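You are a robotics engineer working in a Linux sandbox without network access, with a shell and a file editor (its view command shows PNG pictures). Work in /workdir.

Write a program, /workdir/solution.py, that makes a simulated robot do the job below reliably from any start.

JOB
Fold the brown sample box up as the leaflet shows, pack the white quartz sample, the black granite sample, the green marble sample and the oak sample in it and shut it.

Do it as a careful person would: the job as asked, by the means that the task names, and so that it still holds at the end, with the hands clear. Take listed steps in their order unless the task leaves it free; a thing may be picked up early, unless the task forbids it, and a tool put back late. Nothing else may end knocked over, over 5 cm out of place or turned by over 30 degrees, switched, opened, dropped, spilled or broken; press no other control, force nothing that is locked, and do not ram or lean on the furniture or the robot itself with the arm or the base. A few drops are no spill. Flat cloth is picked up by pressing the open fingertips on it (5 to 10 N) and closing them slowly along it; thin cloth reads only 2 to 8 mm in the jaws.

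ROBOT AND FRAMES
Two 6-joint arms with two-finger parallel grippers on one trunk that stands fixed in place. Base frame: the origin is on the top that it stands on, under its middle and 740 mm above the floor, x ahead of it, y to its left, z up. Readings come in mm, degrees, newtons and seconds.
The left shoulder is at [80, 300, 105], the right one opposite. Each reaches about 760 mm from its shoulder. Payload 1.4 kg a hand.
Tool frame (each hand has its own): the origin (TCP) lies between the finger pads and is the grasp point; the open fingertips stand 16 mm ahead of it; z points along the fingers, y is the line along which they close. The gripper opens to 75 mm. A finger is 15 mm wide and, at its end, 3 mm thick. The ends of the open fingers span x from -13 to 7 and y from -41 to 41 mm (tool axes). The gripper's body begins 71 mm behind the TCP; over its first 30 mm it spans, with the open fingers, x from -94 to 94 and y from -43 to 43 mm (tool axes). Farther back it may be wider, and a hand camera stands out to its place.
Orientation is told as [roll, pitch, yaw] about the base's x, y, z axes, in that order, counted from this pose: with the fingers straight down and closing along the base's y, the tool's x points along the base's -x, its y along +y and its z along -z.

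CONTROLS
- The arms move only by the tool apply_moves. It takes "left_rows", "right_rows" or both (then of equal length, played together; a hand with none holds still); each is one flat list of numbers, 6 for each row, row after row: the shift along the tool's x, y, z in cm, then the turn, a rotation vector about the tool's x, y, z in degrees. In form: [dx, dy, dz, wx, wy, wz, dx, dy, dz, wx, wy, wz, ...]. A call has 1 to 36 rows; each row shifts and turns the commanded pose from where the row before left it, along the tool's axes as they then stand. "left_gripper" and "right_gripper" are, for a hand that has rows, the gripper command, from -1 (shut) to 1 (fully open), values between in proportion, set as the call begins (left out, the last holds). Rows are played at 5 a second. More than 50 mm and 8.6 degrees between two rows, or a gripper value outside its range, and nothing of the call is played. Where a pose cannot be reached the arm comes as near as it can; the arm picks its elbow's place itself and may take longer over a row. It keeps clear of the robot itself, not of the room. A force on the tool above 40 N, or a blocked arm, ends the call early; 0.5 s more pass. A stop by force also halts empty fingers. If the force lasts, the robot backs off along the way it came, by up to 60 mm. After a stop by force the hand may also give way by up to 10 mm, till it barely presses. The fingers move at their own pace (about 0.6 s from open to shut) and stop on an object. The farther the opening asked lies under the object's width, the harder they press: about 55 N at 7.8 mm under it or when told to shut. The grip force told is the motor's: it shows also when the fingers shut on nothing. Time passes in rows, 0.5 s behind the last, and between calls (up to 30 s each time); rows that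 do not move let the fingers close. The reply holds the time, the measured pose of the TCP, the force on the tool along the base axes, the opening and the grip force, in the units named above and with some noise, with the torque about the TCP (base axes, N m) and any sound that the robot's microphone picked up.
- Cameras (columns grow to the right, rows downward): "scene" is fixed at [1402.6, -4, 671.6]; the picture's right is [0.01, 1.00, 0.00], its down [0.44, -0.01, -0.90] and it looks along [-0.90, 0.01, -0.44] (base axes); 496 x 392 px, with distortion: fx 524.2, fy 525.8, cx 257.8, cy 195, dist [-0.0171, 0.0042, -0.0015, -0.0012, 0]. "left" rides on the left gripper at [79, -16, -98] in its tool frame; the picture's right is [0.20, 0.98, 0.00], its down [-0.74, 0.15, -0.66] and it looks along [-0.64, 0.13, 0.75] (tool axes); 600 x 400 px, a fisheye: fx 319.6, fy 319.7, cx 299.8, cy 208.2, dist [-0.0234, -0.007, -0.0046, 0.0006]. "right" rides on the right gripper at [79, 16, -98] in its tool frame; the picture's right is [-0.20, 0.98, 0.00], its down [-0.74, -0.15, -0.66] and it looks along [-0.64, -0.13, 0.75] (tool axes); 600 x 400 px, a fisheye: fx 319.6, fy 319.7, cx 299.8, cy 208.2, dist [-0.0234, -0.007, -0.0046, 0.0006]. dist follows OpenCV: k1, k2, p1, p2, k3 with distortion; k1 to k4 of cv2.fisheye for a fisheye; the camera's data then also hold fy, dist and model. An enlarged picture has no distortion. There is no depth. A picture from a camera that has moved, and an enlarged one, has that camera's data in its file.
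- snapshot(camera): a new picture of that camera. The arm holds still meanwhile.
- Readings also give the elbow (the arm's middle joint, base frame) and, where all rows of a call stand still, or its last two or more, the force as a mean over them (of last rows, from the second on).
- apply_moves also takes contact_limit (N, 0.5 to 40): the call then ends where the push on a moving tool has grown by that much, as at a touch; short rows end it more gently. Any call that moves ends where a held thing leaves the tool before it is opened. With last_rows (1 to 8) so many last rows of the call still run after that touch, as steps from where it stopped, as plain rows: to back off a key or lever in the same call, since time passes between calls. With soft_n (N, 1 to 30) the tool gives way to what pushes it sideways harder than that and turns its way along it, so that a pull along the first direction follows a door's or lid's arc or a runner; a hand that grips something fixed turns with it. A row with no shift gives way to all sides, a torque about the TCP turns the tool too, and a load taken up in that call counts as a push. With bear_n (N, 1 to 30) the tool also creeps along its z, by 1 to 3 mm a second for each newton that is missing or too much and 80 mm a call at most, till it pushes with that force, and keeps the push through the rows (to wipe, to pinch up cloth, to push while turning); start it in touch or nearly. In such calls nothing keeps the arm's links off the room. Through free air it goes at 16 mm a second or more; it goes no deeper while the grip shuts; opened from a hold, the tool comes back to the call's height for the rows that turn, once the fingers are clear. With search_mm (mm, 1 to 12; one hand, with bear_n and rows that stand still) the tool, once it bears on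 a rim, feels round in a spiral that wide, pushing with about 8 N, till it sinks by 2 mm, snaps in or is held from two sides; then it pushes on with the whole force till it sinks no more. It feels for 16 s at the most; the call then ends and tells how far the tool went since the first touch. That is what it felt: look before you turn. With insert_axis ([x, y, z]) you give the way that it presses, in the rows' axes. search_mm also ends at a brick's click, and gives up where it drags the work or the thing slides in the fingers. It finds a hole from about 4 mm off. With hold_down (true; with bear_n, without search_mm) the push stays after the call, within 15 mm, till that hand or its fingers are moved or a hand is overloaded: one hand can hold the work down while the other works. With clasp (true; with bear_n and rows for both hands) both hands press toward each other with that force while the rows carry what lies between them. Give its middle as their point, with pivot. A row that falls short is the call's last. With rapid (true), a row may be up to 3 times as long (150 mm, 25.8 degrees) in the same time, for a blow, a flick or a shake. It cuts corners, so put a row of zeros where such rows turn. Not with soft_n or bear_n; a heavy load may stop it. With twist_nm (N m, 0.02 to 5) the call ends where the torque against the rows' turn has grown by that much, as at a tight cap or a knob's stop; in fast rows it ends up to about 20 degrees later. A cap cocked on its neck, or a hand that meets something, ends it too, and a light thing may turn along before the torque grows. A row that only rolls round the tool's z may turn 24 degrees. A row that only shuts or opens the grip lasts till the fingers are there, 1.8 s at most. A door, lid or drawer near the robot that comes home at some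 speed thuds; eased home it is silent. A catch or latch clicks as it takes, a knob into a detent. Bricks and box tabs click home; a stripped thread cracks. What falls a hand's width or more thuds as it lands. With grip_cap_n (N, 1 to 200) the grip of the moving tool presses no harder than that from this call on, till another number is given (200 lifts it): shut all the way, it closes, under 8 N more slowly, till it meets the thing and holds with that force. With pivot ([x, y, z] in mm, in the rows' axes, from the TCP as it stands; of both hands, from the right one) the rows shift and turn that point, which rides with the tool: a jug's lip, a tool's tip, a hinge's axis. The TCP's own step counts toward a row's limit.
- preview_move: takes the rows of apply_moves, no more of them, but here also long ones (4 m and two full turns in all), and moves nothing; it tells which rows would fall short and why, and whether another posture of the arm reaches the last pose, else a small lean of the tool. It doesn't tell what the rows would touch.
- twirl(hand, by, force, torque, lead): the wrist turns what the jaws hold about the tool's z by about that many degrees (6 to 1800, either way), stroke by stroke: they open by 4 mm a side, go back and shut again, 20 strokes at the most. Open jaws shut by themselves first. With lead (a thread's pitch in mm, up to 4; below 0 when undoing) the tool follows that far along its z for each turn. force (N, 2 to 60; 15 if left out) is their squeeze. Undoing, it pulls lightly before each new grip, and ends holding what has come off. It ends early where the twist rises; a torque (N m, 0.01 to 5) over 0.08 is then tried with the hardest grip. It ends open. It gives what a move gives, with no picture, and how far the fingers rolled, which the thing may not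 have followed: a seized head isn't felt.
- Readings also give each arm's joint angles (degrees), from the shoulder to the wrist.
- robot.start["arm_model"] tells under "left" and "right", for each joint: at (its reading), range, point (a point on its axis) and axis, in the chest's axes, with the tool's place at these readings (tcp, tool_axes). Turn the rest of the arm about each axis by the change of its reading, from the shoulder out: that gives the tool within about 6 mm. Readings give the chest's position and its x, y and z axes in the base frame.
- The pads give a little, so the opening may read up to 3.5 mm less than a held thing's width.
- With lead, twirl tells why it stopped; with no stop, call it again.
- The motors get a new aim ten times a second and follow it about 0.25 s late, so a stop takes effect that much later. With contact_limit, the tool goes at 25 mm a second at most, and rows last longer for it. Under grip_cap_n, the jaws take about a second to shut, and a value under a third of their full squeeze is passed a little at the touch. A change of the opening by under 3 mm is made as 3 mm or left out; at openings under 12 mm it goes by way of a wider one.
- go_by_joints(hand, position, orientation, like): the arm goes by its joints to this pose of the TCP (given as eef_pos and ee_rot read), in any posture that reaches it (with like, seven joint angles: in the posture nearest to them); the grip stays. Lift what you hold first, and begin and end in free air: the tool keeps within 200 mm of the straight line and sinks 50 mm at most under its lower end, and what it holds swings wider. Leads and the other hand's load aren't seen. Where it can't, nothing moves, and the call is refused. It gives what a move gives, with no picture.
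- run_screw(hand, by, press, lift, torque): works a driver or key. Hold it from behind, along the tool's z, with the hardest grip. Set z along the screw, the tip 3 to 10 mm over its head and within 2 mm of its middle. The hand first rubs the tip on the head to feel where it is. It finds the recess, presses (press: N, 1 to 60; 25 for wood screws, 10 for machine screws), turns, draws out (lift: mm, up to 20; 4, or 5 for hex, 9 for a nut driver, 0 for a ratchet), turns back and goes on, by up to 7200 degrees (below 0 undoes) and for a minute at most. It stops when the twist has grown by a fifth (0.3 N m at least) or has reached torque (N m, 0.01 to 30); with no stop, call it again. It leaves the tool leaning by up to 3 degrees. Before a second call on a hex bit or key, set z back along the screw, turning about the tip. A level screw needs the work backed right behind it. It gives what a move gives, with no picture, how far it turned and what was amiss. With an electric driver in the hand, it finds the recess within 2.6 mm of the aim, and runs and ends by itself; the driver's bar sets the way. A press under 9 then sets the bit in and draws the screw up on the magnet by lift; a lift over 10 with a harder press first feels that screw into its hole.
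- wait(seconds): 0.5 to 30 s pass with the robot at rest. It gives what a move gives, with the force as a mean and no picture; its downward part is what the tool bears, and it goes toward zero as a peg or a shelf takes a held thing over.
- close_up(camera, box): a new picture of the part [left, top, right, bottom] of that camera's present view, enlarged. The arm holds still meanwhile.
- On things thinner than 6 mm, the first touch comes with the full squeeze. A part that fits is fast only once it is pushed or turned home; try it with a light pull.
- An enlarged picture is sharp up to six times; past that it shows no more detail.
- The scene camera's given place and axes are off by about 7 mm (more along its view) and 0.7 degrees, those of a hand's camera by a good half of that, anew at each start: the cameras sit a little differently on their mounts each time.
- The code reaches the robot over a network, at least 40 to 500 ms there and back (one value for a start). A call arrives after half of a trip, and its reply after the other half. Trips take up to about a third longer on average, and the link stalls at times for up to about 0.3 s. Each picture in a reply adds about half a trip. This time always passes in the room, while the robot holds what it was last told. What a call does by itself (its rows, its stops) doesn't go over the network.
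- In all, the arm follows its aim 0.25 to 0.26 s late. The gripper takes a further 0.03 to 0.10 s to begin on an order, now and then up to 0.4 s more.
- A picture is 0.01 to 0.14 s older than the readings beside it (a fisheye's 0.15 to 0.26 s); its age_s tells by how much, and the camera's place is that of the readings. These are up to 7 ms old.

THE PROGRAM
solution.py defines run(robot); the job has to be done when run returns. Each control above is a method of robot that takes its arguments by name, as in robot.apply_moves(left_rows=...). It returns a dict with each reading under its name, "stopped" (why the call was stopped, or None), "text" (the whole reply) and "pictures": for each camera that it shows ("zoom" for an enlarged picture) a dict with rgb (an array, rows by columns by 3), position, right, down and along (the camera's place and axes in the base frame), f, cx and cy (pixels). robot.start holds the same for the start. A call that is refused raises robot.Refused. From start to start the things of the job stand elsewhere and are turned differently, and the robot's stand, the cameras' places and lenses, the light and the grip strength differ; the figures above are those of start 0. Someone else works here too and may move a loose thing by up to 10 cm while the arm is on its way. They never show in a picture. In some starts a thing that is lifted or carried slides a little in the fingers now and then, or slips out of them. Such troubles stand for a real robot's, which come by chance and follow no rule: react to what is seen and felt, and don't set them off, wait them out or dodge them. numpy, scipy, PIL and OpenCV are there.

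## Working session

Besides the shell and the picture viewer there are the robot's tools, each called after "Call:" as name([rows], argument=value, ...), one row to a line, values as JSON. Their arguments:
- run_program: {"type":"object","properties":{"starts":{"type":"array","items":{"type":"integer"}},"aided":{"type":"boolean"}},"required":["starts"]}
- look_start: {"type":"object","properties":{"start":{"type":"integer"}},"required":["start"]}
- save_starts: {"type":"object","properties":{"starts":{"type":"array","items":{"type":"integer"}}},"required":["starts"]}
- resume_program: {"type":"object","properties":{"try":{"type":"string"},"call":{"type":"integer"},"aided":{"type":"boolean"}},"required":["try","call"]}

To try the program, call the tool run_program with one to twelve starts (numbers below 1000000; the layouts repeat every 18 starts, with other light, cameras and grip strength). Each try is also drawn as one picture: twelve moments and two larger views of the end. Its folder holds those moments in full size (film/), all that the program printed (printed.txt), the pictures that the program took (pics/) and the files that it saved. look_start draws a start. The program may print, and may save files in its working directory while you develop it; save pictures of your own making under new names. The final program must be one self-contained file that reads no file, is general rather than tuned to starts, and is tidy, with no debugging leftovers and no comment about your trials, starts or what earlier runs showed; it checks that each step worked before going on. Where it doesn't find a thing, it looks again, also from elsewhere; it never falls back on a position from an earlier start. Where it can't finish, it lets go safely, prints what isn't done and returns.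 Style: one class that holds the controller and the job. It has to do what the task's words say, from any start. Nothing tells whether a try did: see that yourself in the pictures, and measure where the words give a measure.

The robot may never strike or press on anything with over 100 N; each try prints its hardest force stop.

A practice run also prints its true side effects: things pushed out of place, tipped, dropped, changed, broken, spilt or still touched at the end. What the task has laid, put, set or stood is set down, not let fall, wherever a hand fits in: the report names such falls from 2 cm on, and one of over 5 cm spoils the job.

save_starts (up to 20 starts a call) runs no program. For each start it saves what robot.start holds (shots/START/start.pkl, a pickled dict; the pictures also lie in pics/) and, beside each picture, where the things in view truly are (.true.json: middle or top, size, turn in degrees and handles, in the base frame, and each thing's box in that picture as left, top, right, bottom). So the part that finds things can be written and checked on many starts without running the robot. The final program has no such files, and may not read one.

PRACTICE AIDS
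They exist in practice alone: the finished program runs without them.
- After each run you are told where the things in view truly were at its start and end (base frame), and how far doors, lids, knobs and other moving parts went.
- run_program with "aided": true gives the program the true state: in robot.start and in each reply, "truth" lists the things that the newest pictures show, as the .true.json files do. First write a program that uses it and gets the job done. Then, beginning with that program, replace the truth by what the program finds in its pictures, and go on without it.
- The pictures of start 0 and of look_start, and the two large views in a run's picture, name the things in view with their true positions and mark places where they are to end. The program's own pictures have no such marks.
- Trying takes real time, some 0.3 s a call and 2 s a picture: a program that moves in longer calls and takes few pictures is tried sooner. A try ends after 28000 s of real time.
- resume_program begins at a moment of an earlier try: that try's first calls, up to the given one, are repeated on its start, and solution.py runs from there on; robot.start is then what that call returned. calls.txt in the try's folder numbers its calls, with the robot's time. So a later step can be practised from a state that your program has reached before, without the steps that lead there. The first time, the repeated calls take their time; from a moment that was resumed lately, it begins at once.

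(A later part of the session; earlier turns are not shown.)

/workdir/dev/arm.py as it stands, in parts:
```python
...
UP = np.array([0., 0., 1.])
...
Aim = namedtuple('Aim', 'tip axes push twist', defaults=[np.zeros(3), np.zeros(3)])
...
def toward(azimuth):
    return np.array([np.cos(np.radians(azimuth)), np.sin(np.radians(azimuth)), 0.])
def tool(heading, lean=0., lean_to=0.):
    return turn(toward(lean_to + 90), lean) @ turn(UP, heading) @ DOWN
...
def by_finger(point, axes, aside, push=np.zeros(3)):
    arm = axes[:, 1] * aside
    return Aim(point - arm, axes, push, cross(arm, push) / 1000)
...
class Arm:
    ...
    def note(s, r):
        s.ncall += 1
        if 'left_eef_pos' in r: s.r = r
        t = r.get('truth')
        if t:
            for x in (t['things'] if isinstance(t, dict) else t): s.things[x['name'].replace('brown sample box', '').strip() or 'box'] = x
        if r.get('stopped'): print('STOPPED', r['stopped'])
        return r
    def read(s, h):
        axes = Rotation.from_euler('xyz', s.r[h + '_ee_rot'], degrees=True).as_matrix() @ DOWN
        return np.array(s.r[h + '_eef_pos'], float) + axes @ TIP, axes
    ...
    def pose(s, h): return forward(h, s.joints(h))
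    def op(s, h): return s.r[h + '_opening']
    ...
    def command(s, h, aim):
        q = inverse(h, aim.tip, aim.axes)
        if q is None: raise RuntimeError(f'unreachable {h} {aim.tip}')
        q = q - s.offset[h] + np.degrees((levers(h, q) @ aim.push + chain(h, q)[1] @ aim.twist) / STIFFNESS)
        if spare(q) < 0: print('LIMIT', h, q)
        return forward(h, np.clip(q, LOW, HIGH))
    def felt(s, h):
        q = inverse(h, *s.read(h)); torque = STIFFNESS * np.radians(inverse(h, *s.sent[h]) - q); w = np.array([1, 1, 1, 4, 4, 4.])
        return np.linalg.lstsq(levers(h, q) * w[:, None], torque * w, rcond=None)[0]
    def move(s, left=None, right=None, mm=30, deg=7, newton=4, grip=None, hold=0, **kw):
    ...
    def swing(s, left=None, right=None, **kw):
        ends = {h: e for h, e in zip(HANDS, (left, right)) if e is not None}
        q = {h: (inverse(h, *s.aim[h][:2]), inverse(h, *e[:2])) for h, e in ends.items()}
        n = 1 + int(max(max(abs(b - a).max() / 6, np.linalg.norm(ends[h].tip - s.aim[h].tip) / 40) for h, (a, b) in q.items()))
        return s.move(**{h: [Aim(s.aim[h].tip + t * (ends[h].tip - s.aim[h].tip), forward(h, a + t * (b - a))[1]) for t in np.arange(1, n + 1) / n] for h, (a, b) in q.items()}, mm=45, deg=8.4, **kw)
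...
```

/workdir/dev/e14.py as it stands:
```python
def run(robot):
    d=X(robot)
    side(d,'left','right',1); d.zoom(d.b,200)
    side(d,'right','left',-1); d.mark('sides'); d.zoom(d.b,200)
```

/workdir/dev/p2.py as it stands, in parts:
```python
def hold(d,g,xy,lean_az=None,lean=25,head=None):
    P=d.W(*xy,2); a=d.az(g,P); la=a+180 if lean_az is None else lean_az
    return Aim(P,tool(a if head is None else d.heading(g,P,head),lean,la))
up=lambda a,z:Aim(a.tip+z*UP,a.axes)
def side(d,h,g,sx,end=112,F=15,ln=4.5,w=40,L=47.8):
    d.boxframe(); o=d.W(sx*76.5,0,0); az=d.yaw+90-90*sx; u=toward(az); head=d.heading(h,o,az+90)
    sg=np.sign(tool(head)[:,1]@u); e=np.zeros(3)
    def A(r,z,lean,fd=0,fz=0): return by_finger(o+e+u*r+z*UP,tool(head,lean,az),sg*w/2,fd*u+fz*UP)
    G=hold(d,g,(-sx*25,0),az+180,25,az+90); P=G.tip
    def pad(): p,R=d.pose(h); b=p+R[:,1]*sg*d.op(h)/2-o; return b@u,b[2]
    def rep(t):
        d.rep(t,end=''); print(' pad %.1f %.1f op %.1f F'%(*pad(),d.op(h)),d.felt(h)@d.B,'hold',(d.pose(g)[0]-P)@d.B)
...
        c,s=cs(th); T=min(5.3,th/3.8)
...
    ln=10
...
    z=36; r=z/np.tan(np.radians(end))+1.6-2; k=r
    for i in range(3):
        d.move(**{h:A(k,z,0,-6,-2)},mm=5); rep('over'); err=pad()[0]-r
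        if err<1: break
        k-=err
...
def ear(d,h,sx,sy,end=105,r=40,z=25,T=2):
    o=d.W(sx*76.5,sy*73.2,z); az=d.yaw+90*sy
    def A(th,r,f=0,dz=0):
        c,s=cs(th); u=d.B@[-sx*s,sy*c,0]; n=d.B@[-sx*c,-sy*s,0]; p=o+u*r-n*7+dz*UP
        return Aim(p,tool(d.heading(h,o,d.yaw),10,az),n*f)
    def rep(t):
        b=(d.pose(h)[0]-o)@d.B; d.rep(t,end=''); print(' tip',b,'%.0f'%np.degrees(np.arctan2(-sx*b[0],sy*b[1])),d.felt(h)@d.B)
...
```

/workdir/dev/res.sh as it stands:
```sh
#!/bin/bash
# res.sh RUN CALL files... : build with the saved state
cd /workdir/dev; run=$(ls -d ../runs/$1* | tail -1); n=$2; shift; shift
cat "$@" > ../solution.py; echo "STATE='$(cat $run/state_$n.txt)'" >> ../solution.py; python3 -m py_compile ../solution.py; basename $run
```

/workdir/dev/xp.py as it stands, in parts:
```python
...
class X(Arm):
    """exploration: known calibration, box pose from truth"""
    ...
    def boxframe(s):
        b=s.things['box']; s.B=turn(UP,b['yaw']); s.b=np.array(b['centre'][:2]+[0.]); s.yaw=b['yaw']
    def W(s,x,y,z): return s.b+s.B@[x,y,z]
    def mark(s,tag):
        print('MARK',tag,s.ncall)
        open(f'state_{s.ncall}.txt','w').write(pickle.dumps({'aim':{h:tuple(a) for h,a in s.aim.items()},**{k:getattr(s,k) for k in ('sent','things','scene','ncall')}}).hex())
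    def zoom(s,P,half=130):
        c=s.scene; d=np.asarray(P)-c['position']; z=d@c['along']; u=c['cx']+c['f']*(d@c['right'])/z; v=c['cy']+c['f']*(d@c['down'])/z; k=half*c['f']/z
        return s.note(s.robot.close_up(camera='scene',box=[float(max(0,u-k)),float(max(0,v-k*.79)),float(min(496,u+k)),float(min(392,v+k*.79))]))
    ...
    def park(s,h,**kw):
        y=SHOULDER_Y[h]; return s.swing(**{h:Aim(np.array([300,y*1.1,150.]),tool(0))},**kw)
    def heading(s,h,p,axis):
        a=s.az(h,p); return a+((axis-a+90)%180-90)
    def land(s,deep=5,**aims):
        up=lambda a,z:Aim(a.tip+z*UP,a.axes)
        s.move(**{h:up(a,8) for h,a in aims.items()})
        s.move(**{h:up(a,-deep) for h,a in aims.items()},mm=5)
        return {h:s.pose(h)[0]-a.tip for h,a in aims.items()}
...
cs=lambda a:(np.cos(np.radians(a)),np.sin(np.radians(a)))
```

Call:
resume_program(try="runs/024_start6", call=7, aided=true)

```text
start 6: the program ran to its end; ended at 51 s after 26 calls; force stops 0; side effects: none; picture: runs/028_start6/film.png
truly, at the start (base frame, mm): brown sample box middle [239.0, -90.0, 2.0], turned 73.0 degrees; white quartz sample middle [400.0, 159.0, 14.0], turned -176.0 degrees; brown sample box inside top [237.0, -89.0, 3.0], turned 73.0 degrees; black granite sample middle [308.0, 244.0, 14.0], turned -176.0 degrees; green marble sample middle [321.0, 148.0, 14.0], turned -168.0 degrees; oak sample middle [388.0, 254.0, 14.0], turned -175.0 degrees; blue sample tray middle [354.0, 201.0, 6.0], turned -172.0 degrees; brown sample box left front ear middle [307.0, -216.0, 2.0], turned to -0.0 degrees (shut 90.0, open 0.0); brown sample box inner wall middle [387.0, -135.0, 2.0], turned to -0.0 degrees (shut 90.0, open 0.0); brown sample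 box wall top middle [361.0, -127.0, 2.0], turned to -0.0 degrees (shut 90.0, open 0.0); brown sample box front wall middle [335.0, -119.0, 2.0], turned to -0.0 degrees (shut 90.0, open 0.0); brown sample box left side middle [209.0, -186.0, 2.0], turned to -0.0 degrees (shut 90.0, open 0.0); brown sample box right front ear middle [366.0, -24.0, 2.0], turned to -0.0 degrees (shut 90.0, open 0.0); brown sample box right side middle [268.0, 6.0, 2.0], turned to -0.0 degrees (shut 90.0, open 0.0); brown sample box left back ear middle [114.0, -157.0, 2.0], turned to 0.0 degrees (shut 90.0, open 0.0); brown sample box right back ear middle [172.0, 35.0, 2.0], turned to 0.0 degrees (shut 90.0, open 0.0)
truly, at the end (base frame, mm): brown sample box middle [282.0, -55.0, 2.0], turned 74.0 degrees; white quartz sample middle [400.0, 159.0, 14.0], turned -176.0 degrees; brown sample box inside top [280.0, -54.0, 3.0], turned 74.0 degrees; black granite sample middle [308.0, 244.0, 14.0], turned -176.0 degrees; green marble sample middle [321.0, 148.0, 14.0], turned -168.0 degrees; oak sample middle [388.0, 254.0, 14.0], turned -175.0 degrees; brown sample box left side middle [254.0, -151.0, 5.0], turned to 8.6 degrees (shut 90.0, open 0.0); brown sample box right side middle [309.0, 42.0, 2.0], turned to 0.5 degrees (shut 90.0, open 0.0); brown sample box back wall middle [185.0, -27.0, 2.0], turned to 0.0 degrees (shut 90.0, open 0.0); brown sample box left back ear middle [158.0, -124.0, 5.0], turned to 0.3 degrees (shut 90.0, open 0.0); brown sample box front wall middle [379.0, -82.0, 2.0], turned to 0.3 degrees (shut 90.0, open 0.0); brown sample box left front ear middle [353.0, -179.0, 5.0], turned to 0.0 degrees (shut 90.0, open 0.0); brown sample box right back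 ear middle [213.0, 69.0, 2.0], turned to 0.4 degrees (shut 90.0, open 0.0); brown sample box right front ear middle [408.0, 14.0, 2.0], turned to 0.3 degrees (shut 90.0, open 0.0); brown sample box wall top middle [405.0, -90.0, 2.0], turned to 0.3 degrees (shut 90.0, open 0.0); brown sample box inner wall middle [431.0, -97.0, 2.0], turned to -0.0 degrees (shut 90.0, open 0.0)
truly, parts that move: brown sample box left front ear turns from 90 (shut) to 0 (open) degrees: -0 at the start, -0 to 0.1 on the way, 0 at the end; brown sample box inner wall turns from 90 (shut) to 0 (open) degrees: -0 at the start, -0 to -0 on the way, -0 at the end; brown sample box wall top turns from 90 (shut) to 0 (open) degrees: -0 at the start, -0 to 0.5 on the way, 0.3 at the end; brown sample box front wall turns from 90 (shut) to 0 (open) degrees: -0 at the start, -0 to 0.3 on the way, 0.3 at the end; brown sample box left side turns from 90 (shut) to 0 (open) degrees: -0 at the start, -0 to 21.1 on the way, 8.6 at the end; brown sample box right front ear turns from 90 (shut) to 0 (open) degrees: -0 at the start, -0 to 0.3 on the way, 0.3 at the end; brown sample box right side turns from 90 (shut) to 0 (open) degrees: -0 at the start, -0 to 7.9 on the way, 0.5 at the end; brown sample box left back ear turns from 90 (shut) to 0 (open) degrees: 0 at the start, 0 to 0.4 on the way, 0.3 at the end
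land   18s  | 281 -57 2 74 0 pad 53.8 -1.2 op 40.0 F [-0.4  0.  -1.9] hold [ 1.5 -0.6  1.8]
edge   20s  | 281 -57 2 74 0 pad 43.8 -0.9 op 40.6 F [-6.8 -0.3 -3.2] hold [-1.3  0.8 -1.9]
load   21s  | 281 -57 2 74 0 pad 41.7 -0.8 op 41.2 F [-12.9  -0.5  -3.3] hold [-0.5  0.3 -1.5]
th10   22s RS=8 | 280 -59 2 74 0 pad 39.3 6.4 op 41.2 F [-12.5  -0.3   0.7] hold [-2.1  0.2 -1.6]
th25   23s  | 280 -61 2 74 0 pad -24.3 23.5 op 40.0 F [-2.4 -0.1  1.5] hold [-3.1  0.1 -1.6]
th45   24s  | 280 -60 2 74 0 pad -32.7 31.1 op 40.0 F [-0.2  0.  -0.4] hold [-2.7 -0.  -1.7]
th60   26s  | 280 -60 2 74 0 pad -23.1 33.9 op 40.0 F [-0.3  0.1 -0.7] hold [-2.9  0.3 -1.9]
th75   27s  | 280 -60 2 74 0 pad -22.1 36.1 op 40.0 F [-0.2  0.1 -0.6] hold [-3.2  0.3 -2. ]
over   29s  | 280 -60 2 74 0 pad -48.1 35.1 op 40.0 F [-0.9  0.2 -1.3] hold [-3.1  0.3 -2. ]
off    32s  | 280 -60 2 74 0 pad 38.2 88.4 op 40.0 F [ 0.1 -0.3  0.2] hold [-1.1  0.1 79.3]
land   36s  | 280 -60 2 74 0 pad 53.3 0.3 op 40.0 F [ 1.2  0.1 -5.1] hold [ 0.1 -0.3  0.7]
edge   38s  | 280 -60 2 74 0 pad 46.5 0.2 op 40.6 F [ 7.4  0.2 -2.8] hold [-0.3  1.3 -2.4]
load   39s  | 280 -60 2 74 0 pad 45.1 0.2 op 41.2 F [13.5  0.5 -2.9] hold [-1.6  2.  -1.8]
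th10   40s LS=8 | 281 -57 2 74 0 pad 42.6 7.4 op 41.2 F [12.8  0.7  1.4] hold [ 0.5  1.4 -2.2]
th25   42s LS=21 | 282 -55 2 74 0 pad 36.6 17.7 op 41.2 F [13.   0.6  1.4] hold [ 2.   1.5 -1.8]
th45   43s LS=9 | 282 -55 2 74 0 pad -32.0 40.8 op 40.0 F [ 1.6  0.3 -1. ] hold [ 2.5  1.2 -2. ]
th60   44s LS=9 | 282 -55 2 74 0 pad -27.2 40.2 op 40.0 F [-0.1 -0.1 -0. ] hold [ 3.1  1.2 -2.4]
th75   46s LS=9 | 282 -55 2 74 0 pad -25.1 39.5 op 40.0 F [-0.1 -0.1 -0.1] hold [ 3.5  1.  -2.6]
over   48s LS=9 | 282 -55 2 74 0 pad -52.4 38.3 op 40.0 F [ 0.4  0.1 -0.5] hold [ 3.5  1.  -2.5]
off    51s LS=9 | 282 -55 2 74 0 pad 39.5 90.5 op 40.0 F [-0.1 -0.1  0.1] hold [-0.9  0.4 76.4]
MARK sides 32
```

```bash
cd /workdir/dev
python3 - <<'E'
s=open('p2.py').read()
a=s.index("    d.swing(**{h:A(L+6,70,ln)"); b=s.index("def ear")
s=s[:a]+'''    d.swing(**{h:A(L+7,70,ln),g:up(G,70)},grip={h:w,g:0})
    E=d.land(**{h:A(L+7,0,ln),g:G}); e=E[h]*UP; P=P+E[g]
    H=lambda f=0,fz=15:Aim(P,G.axes,-fz*UP+u*f/2)
    d.move(**{g:[H(0,4),H()]})
    def arc(th,f,lean):
        c,s=cs(th); T=min(5.3,th/3.8)
        d.move(**{h:A((L-4)*c+1.5*s,min((L-2)*s,38),lean,-f*c-T*s,-f*s+T*c),g:H(f*c+T*s)},mm=4); rep(f'th{th}')
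    d.move(**{h:[A(L+7,0,ln,0,-3),A(L-2,0,ln,-7,-4),A(L-4,0,ln,-F,-6)],g:[H(),H(5),H(F)]},newton=3); rep('load')
    arc(15,F,ln-5); arc(33,F,ln-11)
    d.move(**{h:[A(L-4,12,0,-3),A(L+7,12,ln)],g:H()},mm=8); rep('let')
    ln=10
    d.move(**{h:A(L+7,-3,ln)},mm=6)
    d.move(**{h:[A(L+7,0,ln,0,-2),A(L-2,0,ln,-6,-2),A(L-4,0,ln,-11,-2)],g:[H(),H(5),H(11)]},newton=3); rep('load')
    for th,f in ((25,11),(45,8),(60,5)): arc(th,f,ln-th/6)
    w=16; d.move(**{h:d.aim[h]._replace(tip=d.aim[h].tip+12*u)},grip={h:w},mm=6); arc(75,2,0)
    z=36; r=z/np.tan(np.radians(end))+1.6-2; k=r
    for i in range(3):
        d.move(**{h:A(k,z,0,-6,-2)},mm=5); rep('over'); err=pad()[0]-r
        if err<1: break
        k-=err
    d.move(**{h:[A(6,z,0),A(6,90,0),A(40,90,0)],g:[H(),H(0,0),Aim(P+80*UP,G.axes)]},mm=15); rep('off')
'''+s[b:]
s=s.replace("F=13,ln=6","F=15,ln=4.5")
open('p2.py','w').write(s)
E
./res.sh 024 7 arm.py xp.py p2.py e14.py; python3 mock.py 6 280 -58 74 2>&1 | tail -5
```

```text
024_start6
mock end: MARK sides 42
```

Call:
resume_program(try="runs/024_start6", call=7, aided=true)

```text
start 6: the program ran to its end; ended at 69 s after 36 calls; force stops 0; side effects: none; picture: runs/029_start6/film.png
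truly, at the start (base frame, mm): brown sample box middle [239.0, -90.0, 2.0], turned 73.0 degrees; white quartz sample middle [400.0, 159.0, 14.0], turned -176.0 degrees; brown sample box inside top [237.0, -89.0, 3.0], turned 73.0 degrees; black granite sample middle [308.0, 244.0, 14.0], turned -176.0 degrees; green marble sample middle [321.0, 148.0, 14.0], turned -168.0 degrees; oak sample middle [388.0, 254.0, 14.0], turned -175.0 degrees; blue sample tray middle [354.0, 201.0, 6.0], turned -172.0 degrees; brown sample box left front ear middle [307.0, -216.0, 2.0], turned to -0.0 degrees (shut 90.0, open 0.0); brown sample box inner wall middle [387.0, -135.0, 2.0], turned to -0.0 degrees (shut 90.0, open 0.0); brown sample box wall top middle [361.0, -127.0, 2.0], turned to -0.0 degrees (shut 90.0, open 0.0); brown sample box front wall middle [335.0, -119.0, 2.0], turned to -0.0 degrees (shut 90.0, open 0.0); brown sample box left side middle [209.0, -186.0, 2.0], turned to -0.0 degrees (shut 90.0, open 0.0); brown sample box right front ear middle [366.0, -24.0, 2.0], turned to -0.0 degrees (shut 90.0, open 0.0); brown sample box right side middle [268.0, 6.0, 2.0], turned to -0.0 degrees (shut 90.0, open 0.0); brown sample box left back ear middle [114.0, -157.0, 2.0], turned to 0.0 degrees (shut 90.0, open 0.0); brown sample box right back ear middle [172.0, 35.0, 2.0], turned to 0.0 degrees (shut 90.0, open 0.0)
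truly, at the end (base frame, mm): brown sample box middle [282.0, -51.0, 2.0], turned 75.0 degrees; white quartz sample middle [400.0, 159.0, 14.0], turned -176.0 degrees; brown sample box inside top [281.0, -51.0, 3.0], turned 75.0 degrees; black granite sample middle [308.0, 244.0, 14.0], turned -176.0 degrees; green marble sample middle [321.0, 148.0, 14.0], turned -168.0 degrees; oak sample middle [388.0, 254.0, 14.0], turned -175.0 degrees; brown sample box left side middle [259.0, -136.0, 22.0], turned to 59.7 degrees (shut 90.0, open 0.0); brown sample box right side middle [306.0, 35.0, 22.0], turned to 59.2 degrees (shut 90.0, open 0.0); brown sample box left back ear middle [162.0, -110.0, 22.0], turned to 0.3 degrees (shut 90.0, open 0.0); brown sample box right back ear middle [210.0, 61.0, 22.0], turned to 0.1 degrees (shut 90.0, open 0.0); brown sample box back wall middle [185.0, -24.0, 2.0], turned to 0.0 degrees (shut 90.0, open 0.0); brown sample box left front ear middle [358.0, -164.0, 22.0], turned to 0.2 degrees (shut 90.0, open 0.0); brown sample box front wall middle [380.0, -78.0, 2.0], turned to 0.6 degrees (shut 90.0, open 0.0); brown sample box right front ear middle [405.0, 7.0, 22.0], turned to -0.0 degrees (shut 90.0, open 0.0); brown sample box wall top middle [406.0, -85.0, 2.0], turned to 0.2 degrees (shut 90.0, open 0.0); brown sample box inner wall middle [432.0, -92.0, 2.0], turned to -0.0 degrees (shut 90.0, open 0.0)
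truly, parts that move: brown sample box left front ear turns from 90 (shut) to 0 (open) degrees: -0 at the start, -0 to 0.2 on the way, 0.2 at the end; brown sample box inner wall turns from 90 (shut) to 0 (open) degrees: -0 at the start, -0 to -0 on the way, -0 at the end; brown sample box wall top turns from 90 (shut) to 0 (open) degrees: -0 at the start, -0 to 0.5 on the way, 0.2 at the end; brown sample box front wall turns from 90 (shut) to 0 (open) degrees: -0 at the start, -0 to 0.6 on the way, 0.6 at the end; brown sample box left side turns from 90 (shut) to 0 (open) degrees: -0 at the start, -0 to 120.4 on the way, 59.7 at the end; brown sample box right front ear turns from 90 (shut) to 0 (open) degrees: -0 at the start, -0 to -0 on the way, -0 at the end; brown sample box right side turns from 90 (shut) to 0 (open) degrees: -0 at the start, -0 to 119.7 on the way, 59.2 at the end; brown sample box left back ear turns from 90 (shut) to 0 (open) degrees: 0 at the start, 0 to 0.3 on the way, 0.3 at the end
load   22s  | 281 -57 2 74 0 pad 40.9 -1.2 op 41.2 F [-15.3  -0.4  -6. ] hold [-0.3 -0.1 -1.2]
th15   23s RS=11 | 280 -60 2 74 0 pad 37.4 8.8 op 41.5 F [-14.3  -0.3   0.7] hold [-2.  -0.3 -1.1]
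th33   24s RS=21 | 280 -60 2 74 0 pad 34.9 16.1 op 41.2 F [-14.9  -0.5  -0.6] hold [-2.1 -0.3 -1.1]
let    26s RS=6 | 280 -60 2 74 0 pad 55.6 8.4 op 40.0 F [ 0.1 -0.1  1.1] hold [-4.3  1.1 -2.1]
load   29s RS=6 | 280 -60 2 74 0 pad 38.5 -0.2 op 40.9 F [-10.3  -0.4  -2.5] hold [-2.9  0.1 -1.5]
th25   31s RS=26 | 280 -60 2 74 0 pad 34.1 16.4 op 40.9 F [-10.7  -0.3   1. ] hold [-2.9 -0.  -1.6]
th45   32s RS=56 | 280 -60 2 74 0 pad 19.7 35.0 op 40.6 F [-7.8 -0.4 -3.4] hold [-3.2  0.2 -1.7]
th60   34s RS=68 | 280 -60 2 74 0 pad 12.4 39.2 op 40.3 F [-5.5 -0.3 -2.7] hold [-3.4  0.2 -1.8]
th75   36s RS=86 | 280 -60 2 74 0 pad -1.9 35.9 op 16.7 F [-2.7 -0.2  0.1] hold [-3.6  0.2 -1.8]
over   38s RS=120 | 280 -60 2 74 0 pad -23.1 32.3 op 16.7 F [-4.4 -0.2 -0.8] hold [-3.6  0.2 -1.8]
off    41s RS=60 | 280 -60 2 74 0 pad 42.1 86.2 op 16.4 F [-0.4  0.   1. ] hold [-1.3  0.3 78.4]
load   49s RS=60 | 280 -60 2 74 0 pad 45.2 -0.6 op 41.5 F [15.8  0.5 -5.5] hold [-1.   1.  -1.6]
th15   50s LS=11 RS=59 | 281 -54 2 74 0 pad 38.4 8.6 op 41.5 F [14.   0.5  2.8] hold [ 1.5  1.1 -1.4]
th33   52s LS=28 RS=59 | 283 -51 2 75 0 pad 29.3 21.4 op 41.2 F [14.1  0.2 -1.3] hold [ 3.9  0.9 -1.5]
let    54s LS=9 RS=59 | 283 -50 2 75 0 pad 55.2 13.1 op 40.0 F [ 0.3  0.1 -1.1] hold [ 6.6  0.  -2.7]
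load   56s LS=8 RS=59 | 283 -50 2 75 0 pad 35.3 1.0 op 40.9 F [ 9.6  0.3 -1.3] hold [ 4.5  0.5 -1.8]
th25   58s LS=35 RS=59 | 283 -50 2 75 0 pad 27.8 22.5 op 40.9 F [10.4  0.4 -0.8] hold [ 4.4  0.5 -1.7]
th45   60s LS=59 RS=59 | 283 -50 2 75 0 pad 14.4 35.4 op 40.6 F [ 7.  -0.  -2.6] hold [ 5.   0.3 -2. ]
th60   61s LS=69 RS=59 | 283 -50 2 75 0 pad 7.5 39.0 op 40.3 F [ 4.8 -0.1 -1.6] hold [ 5.2  0.2 -2.1]
th75   63s LS=83 RS=59 | 283 -50 2 75 0 pad -3.6 40.0 op 16.7 F [ 3.  -0.1 -0.6] hold [ 5.4  0.1 -2.2]
over   65s LS=120 RS=59 | 283 -50 2 75 0 pad -29.9 35.2 op 16.7 F [ 3.4  0.  -0.1] hold [ 5.4  0.1 -2.2]
off    68s LS=60 RS=59 | 282 -51 2 75 0 pad 41.0 89.0 op 16.4 F [ 0.  -0.1  0.9] hold [ 1.8 -1.8 76.7]
MARK sides 42
```

```bash
cd /workdir/dev; cat > e15.py <<'E'
def again(d,h,g,sx,plan):
    d.boxframe(); o=d.W(sx*76.5,0,0); az=d.yaw+90-90*sx; u=toward(az); head=d.heading(h,o,az+90)
    def A(r,z,fd=0,fz=0): return Aim(o+u*r+z*UP,tool(head,8,az),fd*u+fz*UP)
    G=hold(d,g,(-sx*35,0),az+180,25,az+90); P=G.tip
    def rep(t): d.rep(t,h)
    d.swing(**{h:A(45,80),g:up(G,80)},grip={h:0,g:0})
    P=P+d.land(**{g:G})[g]; d.move(**{g:[Aim(P,G.axes,-4*UP),Aim(P,G.axes,-12*UP)]})
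    for pts,t in plan:
        d.move(**{h:[A(45,60),A(45,33)]})
        for p in pts: d.move(**{h:A(*p)},mm=10); rep('push')
        if t: d.note(d.robot.wait(seconds=t)); rep('held')
        d.move(**{h:[A(pts[-1][0],40),A(20,60),A(45,70)]}); rep('off'); d.note(d.robot.wait(seconds=5)); d.rep('later')
    d.move(**{g:[Aim(P,G.axes),Aim(P+80*UP,G.axes)]})
def run(robot):
    d=X(robot)
    again(d,'left','right',1,[([(0,36),(-15,36),(-25,34,-2,-1)],0),([(-10,36),(-25,32,-4,-2),(-30,26,-4,-6),(-30,20,-4,-9)],0)])
    again(d,'right','left',-1,[([(-10,36),(-22,34,-2,-1)],25)])
E
./res.sh 029 42 arm.py xp.py p2.py e15.py; python3 mock.py 6 280 -58 74 2>&1 | tail -5
```

```text
029_start6
mock end: later  0s LS=60 RS=59 | 282 -51 2 75 0
```

Call:
resume_program(try="runs/029_start6", call=42, aided=true)

```text
start 6: the program ran to its end; ended at 145 s after 29 calls; force stops 0; side effects: none; picture: runs/030_start6/film.png
truly, at the start (base frame, mm): brown sample box middle [239.0, -90.0, 2.0], turned 73.0 degrees; white quartz sample middle [400.0, 159.0, 14.0], turned -176.0 degrees; brown sample box inside top [237.0, -89.0, 3.0], turned 73.0 degrees; black granite sample middle [308.0, 244.0, 14.0], turned -176.0 degrees; green marble sample middle [321.0, 148.0, 14.0], turned -168.0 degrees; oak sample middle [388.0, 254.0, 14.0], turned -175.0 degrees; blue sample tray middle [354.0, 201.0, 6.0], turned -172.0 degrees; brown sample box left front ear middle [307.0, -216.0, 2.0], turned to -0.0 degrees (shut 90.0, open 0.0); brown sample box inner wall middle [387.0, -135.0, 2.0], turned to -0.0 degrees (shut 90.0, open 0.0); brown sample box wall top middle [361.0, -127.0, 2.0], turned to -0.0 degrees (shut 90.0, open 0.0); brown sample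 box front wall middle [335.0, -119.0, 2.0], turned to -0.0 degrees (shut 90.0, open 0.0); brown sample box left side middle [209.0, -186.0, 2.0], turned to -0.0 degrees (shut 90.0, open 0.0); brown sample box right front ear middle [366.0, -24.0, 2.0], turned to -0.0 degrees (shut 90.0, open 0.0); brown sample box right side middle [268.0, 6.0, 2.0], turned to -0.0 degrees (shut 90.0, open 0.0); brown sample box left back ear middle [114.0, -157.0, 2.0], turned to 0.0 degrees (shut 90.0, open 0.0); brown sample box right back ear middle [172.0, 35.0, 2.0], turned to 0.0 degrees (shut 90.0, open 0.0)
truly, at the end (base frame, mm): brown sample box middle [283.0, -49.0, 2.0], turned 75.0 degrees; white quartz sample middle [400.0, 159.0, 14.0], turned -176.0 degrees; brown sample box inside top [281.0, -48.0, 3.0], turned 75.0 degrees; black granite sample middle [308.0, 244.0, 14.0], turned -176.0 degrees; green marble sample middle [321.0, 148.0, 14.0], turned -168.0 degrees; oak sample middle [388.0, 254.0, 14.0], turned -175.0 degrees; brown sample box left side middle [260.0, -132.0, 24.0], turned to 67.2 degrees (shut 90.0, open 0.0); brown sample box right side middle [305.0, 31.0, 25.0], turned to 75.4 degrees (shut 90.0, open 0.0); brown sample box left back ear middle [164.0, -105.0, 24.0], turned to 0.3 degrees (shut 90.0, open 0.0); brown sample box left front ear middle [359.0, -159.0, 24.0], turned to 0.1 degrees (shut 90.0, open 0.0); brown sample box right back ear middle [208.0, 58.0, 25.0], turned to -0.7 degrees (shut 90.0, open 0.0); brown sample box right front ear middle [404.0, 4.0, 25.0], turned to -0.7 degrees (shut 90.0, open 0.0); brown sample box back wall middle [186.0, -22.0, 2.0], turned to 0.0 degrees (shut 90.0, open 0.0); brown sample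 box front wall middle [380.0, -75.0, 2.0], turned to 0.2 degrees (shut 90.0, open 0.0); brown sample box wall top middle [407.0, -83.0, 2.0], turned to 0.2 degrees (shut 90.0, open 0.0); brown sample box inner wall middle [433.0, -90.0, 2.0], turned to -0.0 degrees (shut 90.0, open 0.0)
truly, parts that move: brown sample box left front ear turns from 90 (shut) to 0 (open) degrees: -0 at the start, -0 to 0.2 on the way, 0.1 at the end; brown sample box inner wall turns from 90 (shut) to 0 (open) degrees: -0 at the start, -0 to -0 on the way, -0 at the end; brown sample box wall top turns from 90 (shut) to 0 (open) degrees: -0 at the start, -0 to 0.5 on the way, 0.2 at the end; brown sample box front wall turns from 90 (shut) to 0 (open) degrees: -0 at the start, -0 to 0.6 on the way, 0.2 at the end; brown sample box left side turns from 90 (shut) to 0 (open) degrees: -0 at the start, -0 to 120.4 on the way, 67.2 at the end; brown sample box right front ear turns from 90 (shut) to 0 (open) degrees: -0 at the start, -13 to -0 on the way, -0.7 at the end; brown sample box right side turns from 90 (shut) to 0 (open) degrees: -0 at the start, -0 to 141.5 on the way, 75.4 at the end; brown sample box left back ear turns from 90 (shut) to 0 (open) degrees: 0 at the start, 0 to 0.3 on the way, 0.3 at the end
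push   77s l 84.2,0.3,39.8 e7.7,0.3,3.8 F-1.9,0.1,-2.4 op0 | LS=60 RS=84 | 283 -49 2 75 0
push   78s l 72.4,1.1,37.8 e10.9,1.1,1.8 F-2.2,0.1,-1.6 op0 | LS=60 RS=99 | 283 -49 2 75 0
push   79s l 60.2,1.8,34.7 e8.7,1.8,0.7 F-3.7,0.0,-1.9 op0 | LS=60 RS=117 | 283 -49 2 75 0
off    80s l 121.7,-1.2,69.4 e0.2,-1.2,-0.6 F-0.1,0.1,0.3 op0 | LS=60 RS=62 | 283 -49 2 75 0
later  86s LS=60 RS=62 | 283 -49 2 75 0
push   89s l 74.8,0.9,38.1 e8.3,0.9,2.1 F-1.8,0.1,-1.5 op0 | LS=60 RS=96 | 283 -49 2 75 0
push   90s l 50.4,0.6,30.6 e-1.1,0.6,-1.4 F-3.7,-0.2,-1.3 op0 | LS=60 RS=133 | 283 -49 2 75 0
push   91s l 48.6,1.0,28.1 e2.1,1.0,2.1 F-4.8,-0.1,-7.1 op0 | LS=60 RFE=-3 RS=136 RBE=-3 | 283 -49 2 75 0
push   92s l 46.2,1.2,24.5 e-0.3,1.2,4.5 F-4.8,-0.2,-10.9 op0 | LS=60 RFE=-13 RS=142 RBE=-13 | 283 -49 2 75 0
off    94s l 121.8,-1.4,68.8 e0.3,-1.4,-1.2 F-0.1,0.2,0.6 op0 | LS=60 RS=76 | 283 -49 2 75 0
later  100s LS=60 RS=76 | 283 -49 2 75 0
push   110s r -77.5,1.1,35.8 e-11.0,1.1,-0.2 F2.1,0.4,-1.7 op0 | LS=95 RS=76 | 283 -49 2 75 0
push   110s r -64.4,1.6,31.1 e-9.9,1.6,-2.9 F3.4,0.3,-0.5 op0 | LS=116 RS=76 | 283 -49 2 75 0
held   136s r -63.9,1.7,31.1 e-9.4,1.7,-2.9 F3.3,0.2,-0.5 op0 | LS=116 RS=75 | 283 -49 2 75 0
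off    138s r -121.5,-0.6,70.8 e-0.0,-0.6,0.8 F0.2,0.1,-0.7 op0 | LS=67 RS=75 | 283 -49 2 75 0
later  143s LS=67 RS=75 | 283 -49 2 75 0
```

```bash
cd /workdir/dev
python3 - <<'E'
s=open('p2.py').read()
s=s[:s.index('def ear')]+'''def press(d,g,G,f=12):
    d.swing(**{g:up(G,80)},grip={g:0}); P=G.tip+d.land(**{g:G})[g]; d.move(**{g:[Aim(P,G.axes,-4*UP),Aim(P,G.axes,-f*UP)]})
def release(d,g): a=d.aim[g]; d.move(**{g:[up(a,0),up(a,90)]})
def ear(d,h,sx,sy,w=55,shut=24,z=30,r=36,T=1.5):
    d.boxframe(); o=d.W(sx*76.5,sy*73.2,z); R=tool(d.heading(h,o,d.yaw+90)); ex,ey=d.B[:,0]*sx,d.B[:,1]*sy
    lead=6+18*(R[:,0]@ey>0); sg=-np.sign(R[:,1]@ex)
    def A(x,y,w,f=np.zeros(3),dz=0): return by_finger(o+ex*x+ey*(y+lead)+dz*UP,R,sg*w/2,f)
    def arc(th): c,s=cs(th); return A(12-(r+4)*s,r*c+1.5,w,-T*(ex*c+ey*s)*min(1,th/30))
    def rep(t):
        p=d.pose(h)[0]+R[:,1]*sg*d.op(h)/2-o; d.rep(t,end=''); print(' finger %.0f %.0f op %.0f'%(p@ex,p@ey-lead,d.op(h)),d.felt(h)@d.B)
    d.swing(**{h:A(28,r,w,dz=50)},grip={h:w})
    d.move(**{h:[A(28,r,w)]+[arc(th) for th in range(0,136,15)]},mm=10); rep('sweep')
    d.move(**{h:A(2-shut,-36,shut)},grip={h:shut},mm=10,hold=2); rep('pinch')
    d.move(**{h:[A(-26,-25,45),A(-26,-25,45,dz=50)]},grip={h:45},mm=12); rep('off')
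'''
open('p2.py','w').write(s)
s=open('e15.py').read()
s=s[:s.index('def run')].replace("; d.note(d.robot.wait(seconds=5)); d.rep('later')","")+'''def run(robot):
    d=X(robot)
    again(d,'left','right',1,[([(-10,36),(-25,32,-4,-2)],8)])
    again(d,'right','left',-1,[([(-10,36),(-28,30,-4,-2)],8)]); d.mark('sides')
    for h,g,sx in (('right','left',-1),('left','right',1)):
        d.park(g); d.boxframe(); press(d,g,hold(d,g,(-sx*35,0),d.yaw+90+90*sx,30,d.yaw+90))
        for sy in (-1,1): ear(d,h,sx,sy)
        d.park(h); release(d,g)
    d.park(g); d.mark('ears'); d.zoom(d.b,150)
'''
open('e15.py','w').write(s)
E
./res.sh 029 42 arm.py xp.py p2.py e15.py; python3 mock.py 6 280 -58 74 2>&1 | tail -5
```

```text
029_start6
                ~~~^^^^^^^^^^^^^^^^^^^^^^^^^^^^^^^^^^^^^^^^^^^^^^^^^^^^^^^^^^^^^^^^^^^^^^^^^^^^^^^^^^^^^^^^^^^^^^^^^^^^^^^
  File "solution.py", line 145, in <genexpr>
    n = 1 + int(max(max(abs(b - a).max() / 6, np.linalg.norm(ends[h].tip - s.aim[h].tip) / 40) for h, (a, b) in q.items()))
                            ~~^~~
TypeError: unsupported operand type(s) for -: 'NoneType' and 'float'
```

Call:
resume_program(try="runs/029_start6", call=42, aided=true)

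```text
start 6: the program ran to its end; ended at 183 s after 52 calls; force stops 0; side effects: none; picture: runs/031_start6/film.png
truly, at the start (base frame, mm): brown sample box middle [239.0, -90.0, 2.0], turned 73.0 degrees; white quartz sample middle [400.0, 159.0, 14.0], turned -176.0 degrees; brown sample box inside top [237.0, -89.0, 3.0], turned 73.0 degrees; black granite sample middle [308.0, 244.0, 14.0], turned -176.0 degrees; green marble sample middle [321.0, 148.0, 14.0], turned -168.0 degrees; oak sample middle [388.0, 254.0, 14.0], turned -175.0 degrees; blue sample tray middle [354.0, 201.0, 6.0], turned -172.0 degrees; brown sample box left front ear middle [307.0, -216.0, 2.0], turned to -0.0 degrees (shut 90.0, open 0.0); brown sample box inner wall middle [387.0, -135.0, 2.0], turned to -0.0 degrees (shut 90.0, open 0.0); brown sample box wall top middle [361.0, -127.0, 2.0], turned to -0.0 degrees (shut 90.0, open 0.0); brown sample box front wall middle [335.0, -119.0, 2.0], turned to -0.0 degrees (shut 90.0, open 0.0); brown sample box left side middle [209.0, -186.0, 2.0], turned to -0.0 degrees (shut 90.0, open 0.0); brown sample box right front ear middle [366.0, -24.0, 2.0], turned to -0.0 degrees (shut 90.0, open 0.0); brown sample box right side middle [268.0, 6.0, 2.0], turned to -0.0 degrees (shut 90.0, open 0.0); brown sample box left back ear middle [114.0, -157.0, 2.0], turned to 0.0 degrees (shut 90.0, open 0.0); brown sample box right back ear middle [172.0, 35.0, 2.0], turned to 0.0 degrees (shut 90.0, open 0.0)
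truly, at the end (base frame, mm): brown sample box middle [280.0, -44.0, 2.0], turned 73.0 degrees; white quartz sample middle [400.0, 159.0, 14.0], turned -176.0 degrees; brown sample box inside top [279.0, -43.0, 3.0], turned 73.0 degrees; black granite sample middle [308.0, 244.0, 14.0], turned -176.0 degrees; green marble sample middle [321.0, 148.0, 14.0], turned -168.0 degrees; oak sample middle [388.0, 254.0, 14.0], turned -175.0 degrees; blue sample tray middle [354.0, 201.0, 6.0], turned -172.0 degrees; brown sample box left front ear middle [343.0, -121.0, 32.0], turned to 70.7 degrees (shut 90.0, open 0.0); brown sample box left side middle [256.0, -123.0, 25.0], turned to 76.0 degrees (shut 90.0, open 0.0); brown sample box left back ear middle [187.0, -75.0, 31.0], turned to 74.6 degrees (shut 90.0, open 0.0); brown sample box front wall middle [377.0, -74.0, 2.0], turned to 0.0 degrees (shut 90.0, open 0.0); brown sample box wall top middle [403.0, -82.0, 2.0], turned to 0.4 degrees (shut 90.0, open 0.0); brown sample box inner wall middle [429.0, -90.0, 2.0], turned to -0.0 degrees (shut 90.0, open 0.0); red t-shirt middle [78.0, 531.0, 34.0], its own corners (two of the hem, then the upper outer ends) [[115.0, 537.0, 1.0], [67.0, 503.0, 1.0], [34.0, 442.0, 1.0], [83.0, 598.0, 1.0]], the middle of its top edge [51.0, 509.0, 60.0], 17% lying open; brown sample box right side middle [305.0, 35.0, 25.0], turned to 76.2 degrees (shut 90.0, open 0.0); brown sample box right back ear middle [218.0, 36.0, 31.0], turned to 69.4 degrees (shut 90.0, open 0.0)
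truly, parts that move: brown sample box left front ear turns from 90 (shut) to 0 (open) degrees: -0 at the start, -0.5 to 139.7 on the way, 70.7 at the end; brown sample box inner wall turns from 90 (shut) to 0 (open) degrees: -0 at the start, -0 to -0 on the way, -0 at the end; brown sample box wall top turns from 90 (shut) to 0 (open) degrees: -0 at the start, -0 to 0.4 on the way, 0.4 at the end; brown sample box front wall turns from 90 (shut) to 0 (open) degrees: -0 at the start, -0 to 0.6 on the way, 0 at the end; brown sample box left side turns from 90 (shut) to 0 (open) degrees: -0 at the start, -0 to 134.4 on the way, 76 at the end; brown sample box right front ear turns from 90 (shut) to 0 (open) degrees: -0 at the start, -0.3 to 151.3 on the way, 82.2 at the end; brown sample box right side turns from 90 (shut) to 0 (open) degrees: -0 at the start, -0 to 131.7 on the way, 76.2 at the end; brown sample box left back ear turns from 90 (shut) to 0 (open) degrees: 0 at the start, -0.5 to 142.5 on the way, 74.6 at the end
push   77s l 75.2,1.1,38.6 e8.7,1.1,2.6 F-1.9,0.2,-1.8 op0 | LS=60 RS=95 | 283 -50 2 75 0
push   78s l 51.0,1.4,31.0 e-0.5,1.4,-1.0 F-3.8,-0.2,-1.5 op0 | LS=60 RS=132 | 283 -50 2 75 0
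held   87s l 50.8,1.5,30.7 e-0.7,1.5,-1.3 F-3.8,-0.2,-1.3 op0 | LS=60 RS=132 | 283 -50 2 75 0
off    88s l 122.9,-2.4,68.8 e1.4,-2.4,-1.2 F-0.3,0.3,0.4 op0 | LS=60 RS=78 | 283 -50 2 75 0
push   98s r -77.1,1.5,35.2 e-10.6,1.5,-0.8 F1.9,0.3,-1.1 op0 | LS=94 RS=78 | 283 -50 2 75 0
push   99s r -52.6,1.9,27.9 e-4.1,1.9,-2.1 F4.3,0.1,-1.0 op0 | LS=134 RS=78 | 283 -50 2 75 0
held   108s r -52.1,2.0,27.8 e-3.6,2.0,-2.2 F4.2,0.1,-0.8 op0 | LS=134 RS=78 | 283 -49 2 75 0
off    110s r -124.0,0.1,69.8 e-2.5,0.1,-0.2 F0.4,0.1,-0.2 op0 | LS=79 RS=78 | 283 -49 2 75 0
MARK sides 62
sweep  126s LFE=129 LS=83 RS=72 | 277 -45 2 74 0 finger -11 -19 op 55 [ 0.   2.1 -0.4]
pinch  128s LFE=140 LS=88 RS=72 | 277 -45 2 74 0 finger -19 -28 op 24 [ 0.7  1.4 -0.3]
off    130s LFE=74 LS=72 RS=72 | 277 -45 2 74 0 finger -26 -25 op 45 [-0.  -0.1  1.1]
sweep  137s LFE=74 LS=86 RS=72 LBE=124 | 277 -45 2 74 0 finger -29 -28 op 55 [-2.2 -0.6 -2.4]
pinch  138s LFE=74 LS=92 RS=72 LBE=142 | 277 -45 2 74 0 finger -24 -33 op 24 [-0.3 -0.6 -1.1]
off    140s LFE=74 LS=75 RS=72 LBE=75 | 277 -45 2 74 0 finger -25 -23 op 45 [-0.1 -0.4  0.9]
LIMIT left [-32.   50.9  37.   90.7  -4.8 -17.7]
LIMIT left [-31.6  60.   19.7 100.   -2.5 -16.9]
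LIMIT left [-31.6  55.7  30.5  93.5  -2.5 -16.9]
LIMIT left [-31.6  53.9  36.3  89.5  -2.5 -16.9]
sweep  161s LFE=73 LS=76 RFE=150 RS=76 LBE=75 | 278 -44 2 74 0 finger -13 -27 op 55 [0.5 0.6 0.5]
pinch  162s LFE=73 LS=76 RFE=151 RS=83 LBE=75 | 278 -44 2 74 0 finger -19 -31 op 24 [-0.6  0.5 -0.5]
off    164s LFE=73 LS=76 RFE=82 RS=69 LBE=75 | 278 -44 2 74 0 finger -25 -24 op 45 [-0.3  0.2 -0.8]
sweep  172s LFE=71 LS=76 RFE=82 RS=81 LBE=75 RBE=107 | 280 -44 2 73 0 finger -31 -31 op 55 [ 2.6 -0.5 -4.9]
pinch  174s LFE=71 LS=76 RFE=82 RS=87 LBE=75 RBE=133 | 280 -44 2 73 0 finger -20 -32 op 24 [-0.5 -0.5 -2.5]
off    176s LFE=71 LS=76 RFE=82 RS=76 LBE=75 RBE=69 | 280 -44 2 73 0 finger -27 -25 op 45 [ 0.5 -0.3  1. ]
MARK ears 93
```

```bash
cd /workdir; ls runs/031_start6/pics | tail -3; cat dev/sheet.py; cp $(ls runs/031_start6/pics/*.png | tail -1) pics/tmp.png; python3 -c "
from PIL import Image; print(Image.open('pics/tmp.png').size)"
```

```text
122_zoom.json
122_zoom.png
import sys,glob
from PIL import Image,ImageDraw
run=sorted(glob.glob('/workdir/runs/'+sys.argv[1]+'*'))[-1]
pat=sys.argv[2] if len(sys.argv)>2 else ''
fs=[f for f in sorted(glob.glob(run+'/pics/*.png')) if '000_' not in f and any(p in f.split('/')[-1] for p in pat.split(','))]
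sl=sys.argv[3] if len(sys.argv)>3 else ':'
fs=eval('fs['+sl+']')
cols=int(sys.argv[4]) if len(sys.argv)>4 else 3
w=1500//cols; h=int(w*0.72)
W=Image.new('RGB',(w*cols,h*((len(fs)+cols-1)//cols)))
for k,f in enumerate(fs):
    i=Image.open(f).convert('RGB'); s=min(w/i.width,h/i.height); i=i.resize((int(i.width*s),int(i.height*s)),Image.LANCZOS)
    ImageDraw.Draw(i).text((3,3),f.split('/')[-1][:-4],fill=(255,255,0)); W.paste(i,(w*(k%cols),h*(k//cols)))
W.save('/workdir/pics/tmp.png'); print(len(fs))
(496, 388)
```

View /workdir/pics/tmp.png

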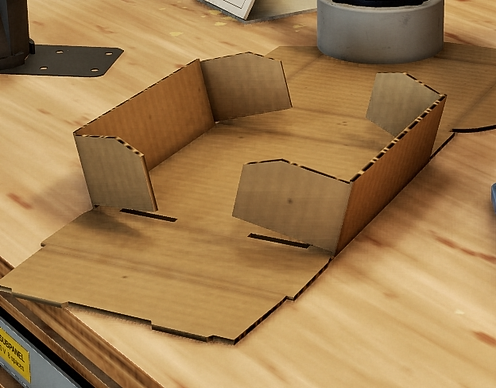

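```bash
cd /workdir/dev; cat > p3.py <<'E'
def front(d,h,g,F=13,w=40):
    d.boxframe(); o=d.W(0,-76.5,0); az=d.yaw-90; u=toward(az); head=d.heading(h,o,az+90)
    sg=np.sign(tool(head)[:,1]@u); e=np.zeros(3); L=47.5; r0=51.5
    def A(r,z,lean,fd=0,fz=0,k=1): return by_finger(o+e+u*r+z*UP,tool(head,lean,az),k*sg*w/2,fd*u+fz*UP)
    G=hold(d,g,(0,25),d.yaw+60,28,az+90); P=G.tip
    def pad(k=1): p,R=d.pose(h); b=p+R[:,1]*k*sg*d.op(h)/2-o; return b@u,b[2]
    def rep(t,k=1):
        d.rep(t,end=''); print(' pad %.1f %.1f op %.1f F'%(*pad(k),d.op(h)),d.felt(h)@d.B)
    ln=4.5
    d.swing(**{h:A(r0+L+7,70,ln),g:up(G,80)},grip={h:w,g:0})
    E=d.land(**{h:A(r0+L+7,0,ln),g:G}); e=E[h]*UP; P=P+E[g]
    H=lambda f=0,fz=15:Aim(P,G.axes,-fz*UP+u*f/2)
    d.move(**{g:[H(0,4),H()]})
    def arc(th,f,lean):
        c,s=cs(th); T=min(5.3,th/7.5)
        d.move(**{h:A(r0+(L-4)*c+1.5*s,(L-2)*s,lean,-f*c-T*s,-f*s+T*c),g:H(f*c+T*s)},mm=4); rep(f'th{th}')
    d.move(**{h:[A(r0+L+7,0,ln,0,-3),A(r0+L-2,0,ln,-7,-4)],g:[H(),H(5)]},newton=3); rep('edge')
    d.move(**{h:[A(r0+L-4,0,ln,-F,-6)],g:[H(F)]},newton=3); rep('load')
    arc(20,F,ln-6); arc(45,F,ln-14)
    d.move(**{h:[A(r0+L-4,14,0,-2),A(r0+L+7,14,ln)],g:H()},mm=8); rep('let')
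    d.move(**{h:A(r0+L+7,-3,10)},mm=6)
    d.move(**{h:[A(r0+L+7,0,10,0,-2),A(r0+L-2,0,10,-5,-2)],g:[H(),H(5)]},newton=3); rep('load')
    for th,f in ((15,5),(30,4),(50,2.5),(70,1.5),(100,0)):
        c,s=cs(th); T=2.2 if th<40 else 1.5
        d.move(**{h:A(94*c,min(94*s,80),10-th/10,-f*c-T*s,-f*s+T*c),g:H(f)},mm=8); rep(f'up{th}')
    d.move(**{h:[A(70,85,0)],g:H()},mm=15); rep('free'); d.zoom(o,130)
    d.move(**{h:[A(85,100,0)]})
    d.mark('frontup')
def roll(d,h,w=50):
    d.boxframe(); o=d.W(0,-76.5,0); az=d.yaw-90; u=toward(az); R=tool(d.heading(h,o,az+90)); sg=np.sign(R[:,1]@u); o=o+R[:,0]*12
    def A(r,z,w,fd=0,fz=0): return by_finger(o+u*r+z*UP,R,-sg*w/2,fd*u+fz*UP)
    def rep(t):
        p,Q=d.pose(h); b=p-Q[:,1]*sg*d.op(h)/2-o; d.rep(t,end=''); print(' in %.1f %.1f op %.1f F'%(b@u,b[2],d.op(h)),d.felt(h)@d.B)
    d.move(**{h:[A(85,100,w),A(80,55,w)]},grip={h:w})
    for r,z,fd,fz in ((45,65,-1,.5),(5,80,-2,0),(-15,76,-3,-1),(-27,64,-3,-3),(-33,50,-1,-4),(-33,40,0,-4)):
        d.move(**{h:A(r,z,w,fd,fz)},mm=6); rep('roll')
    d.zoom(o,100)
    d.move(**{h:A(-29,38,34,0,-4)},grip={h:34},mm=5); rep('back')
    d.move(**{h:A(-29,25,34,0,-4)},mm=5); rep('down')
    d.move(**{h:A(-22,18,24,0,-2)},grip={h:24},mm=5); rep('down'); d.zoom(o,100)
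    d.move(**{h:A(-9,16,10)},grip={h:9},mm=5,hold=2); rep('pinch')
    d.move(**{h:A(-6,16,5)},grip={h:4},mm=5,hold=2); rep('pinch')
    d.move(**{h:[A(-18,16,30),A(-18,90,30)]},grip={h:30},mm=8); rep('off'); d.zoom(o,100)
E
cat > e16.py <<'E'
def run(robot):
    d=X(robot)
    front(d,'right','left')
    roll(d,'right'); d.mark('rolled')
E
./res.sh 031 93 arm.py xp.py p2.py p3.py e16.py; python3 mock.py 6 280 -58 74 2>&1 | tail -5 | cut -c1-200
```

```text
031_start6
after  LIMIT right [ 32.9  50.6  39.1  91.    3.1 -39.2]
after MARK frontup LIMIT right [ 33.6  45.8  41.6  90.3  -0.3 -38.4]
mock end: MARK rolled 128
```

```bash
cd /workdir/dev; sed -i 's/np.clip(q, LOW, HIGH)/np.clip(q, LOW + 1, HIGH - 1)/' arm.py; sed -i "s/if spare(q) < 0: print('LIMIT', h, q)/if spare(q) < -3: print('LIMIT', h, q)/" arm.py; ./res.sh 031 93 arm.py xp.py p2.py p3.py e16.py
```

```text
031_start6
```

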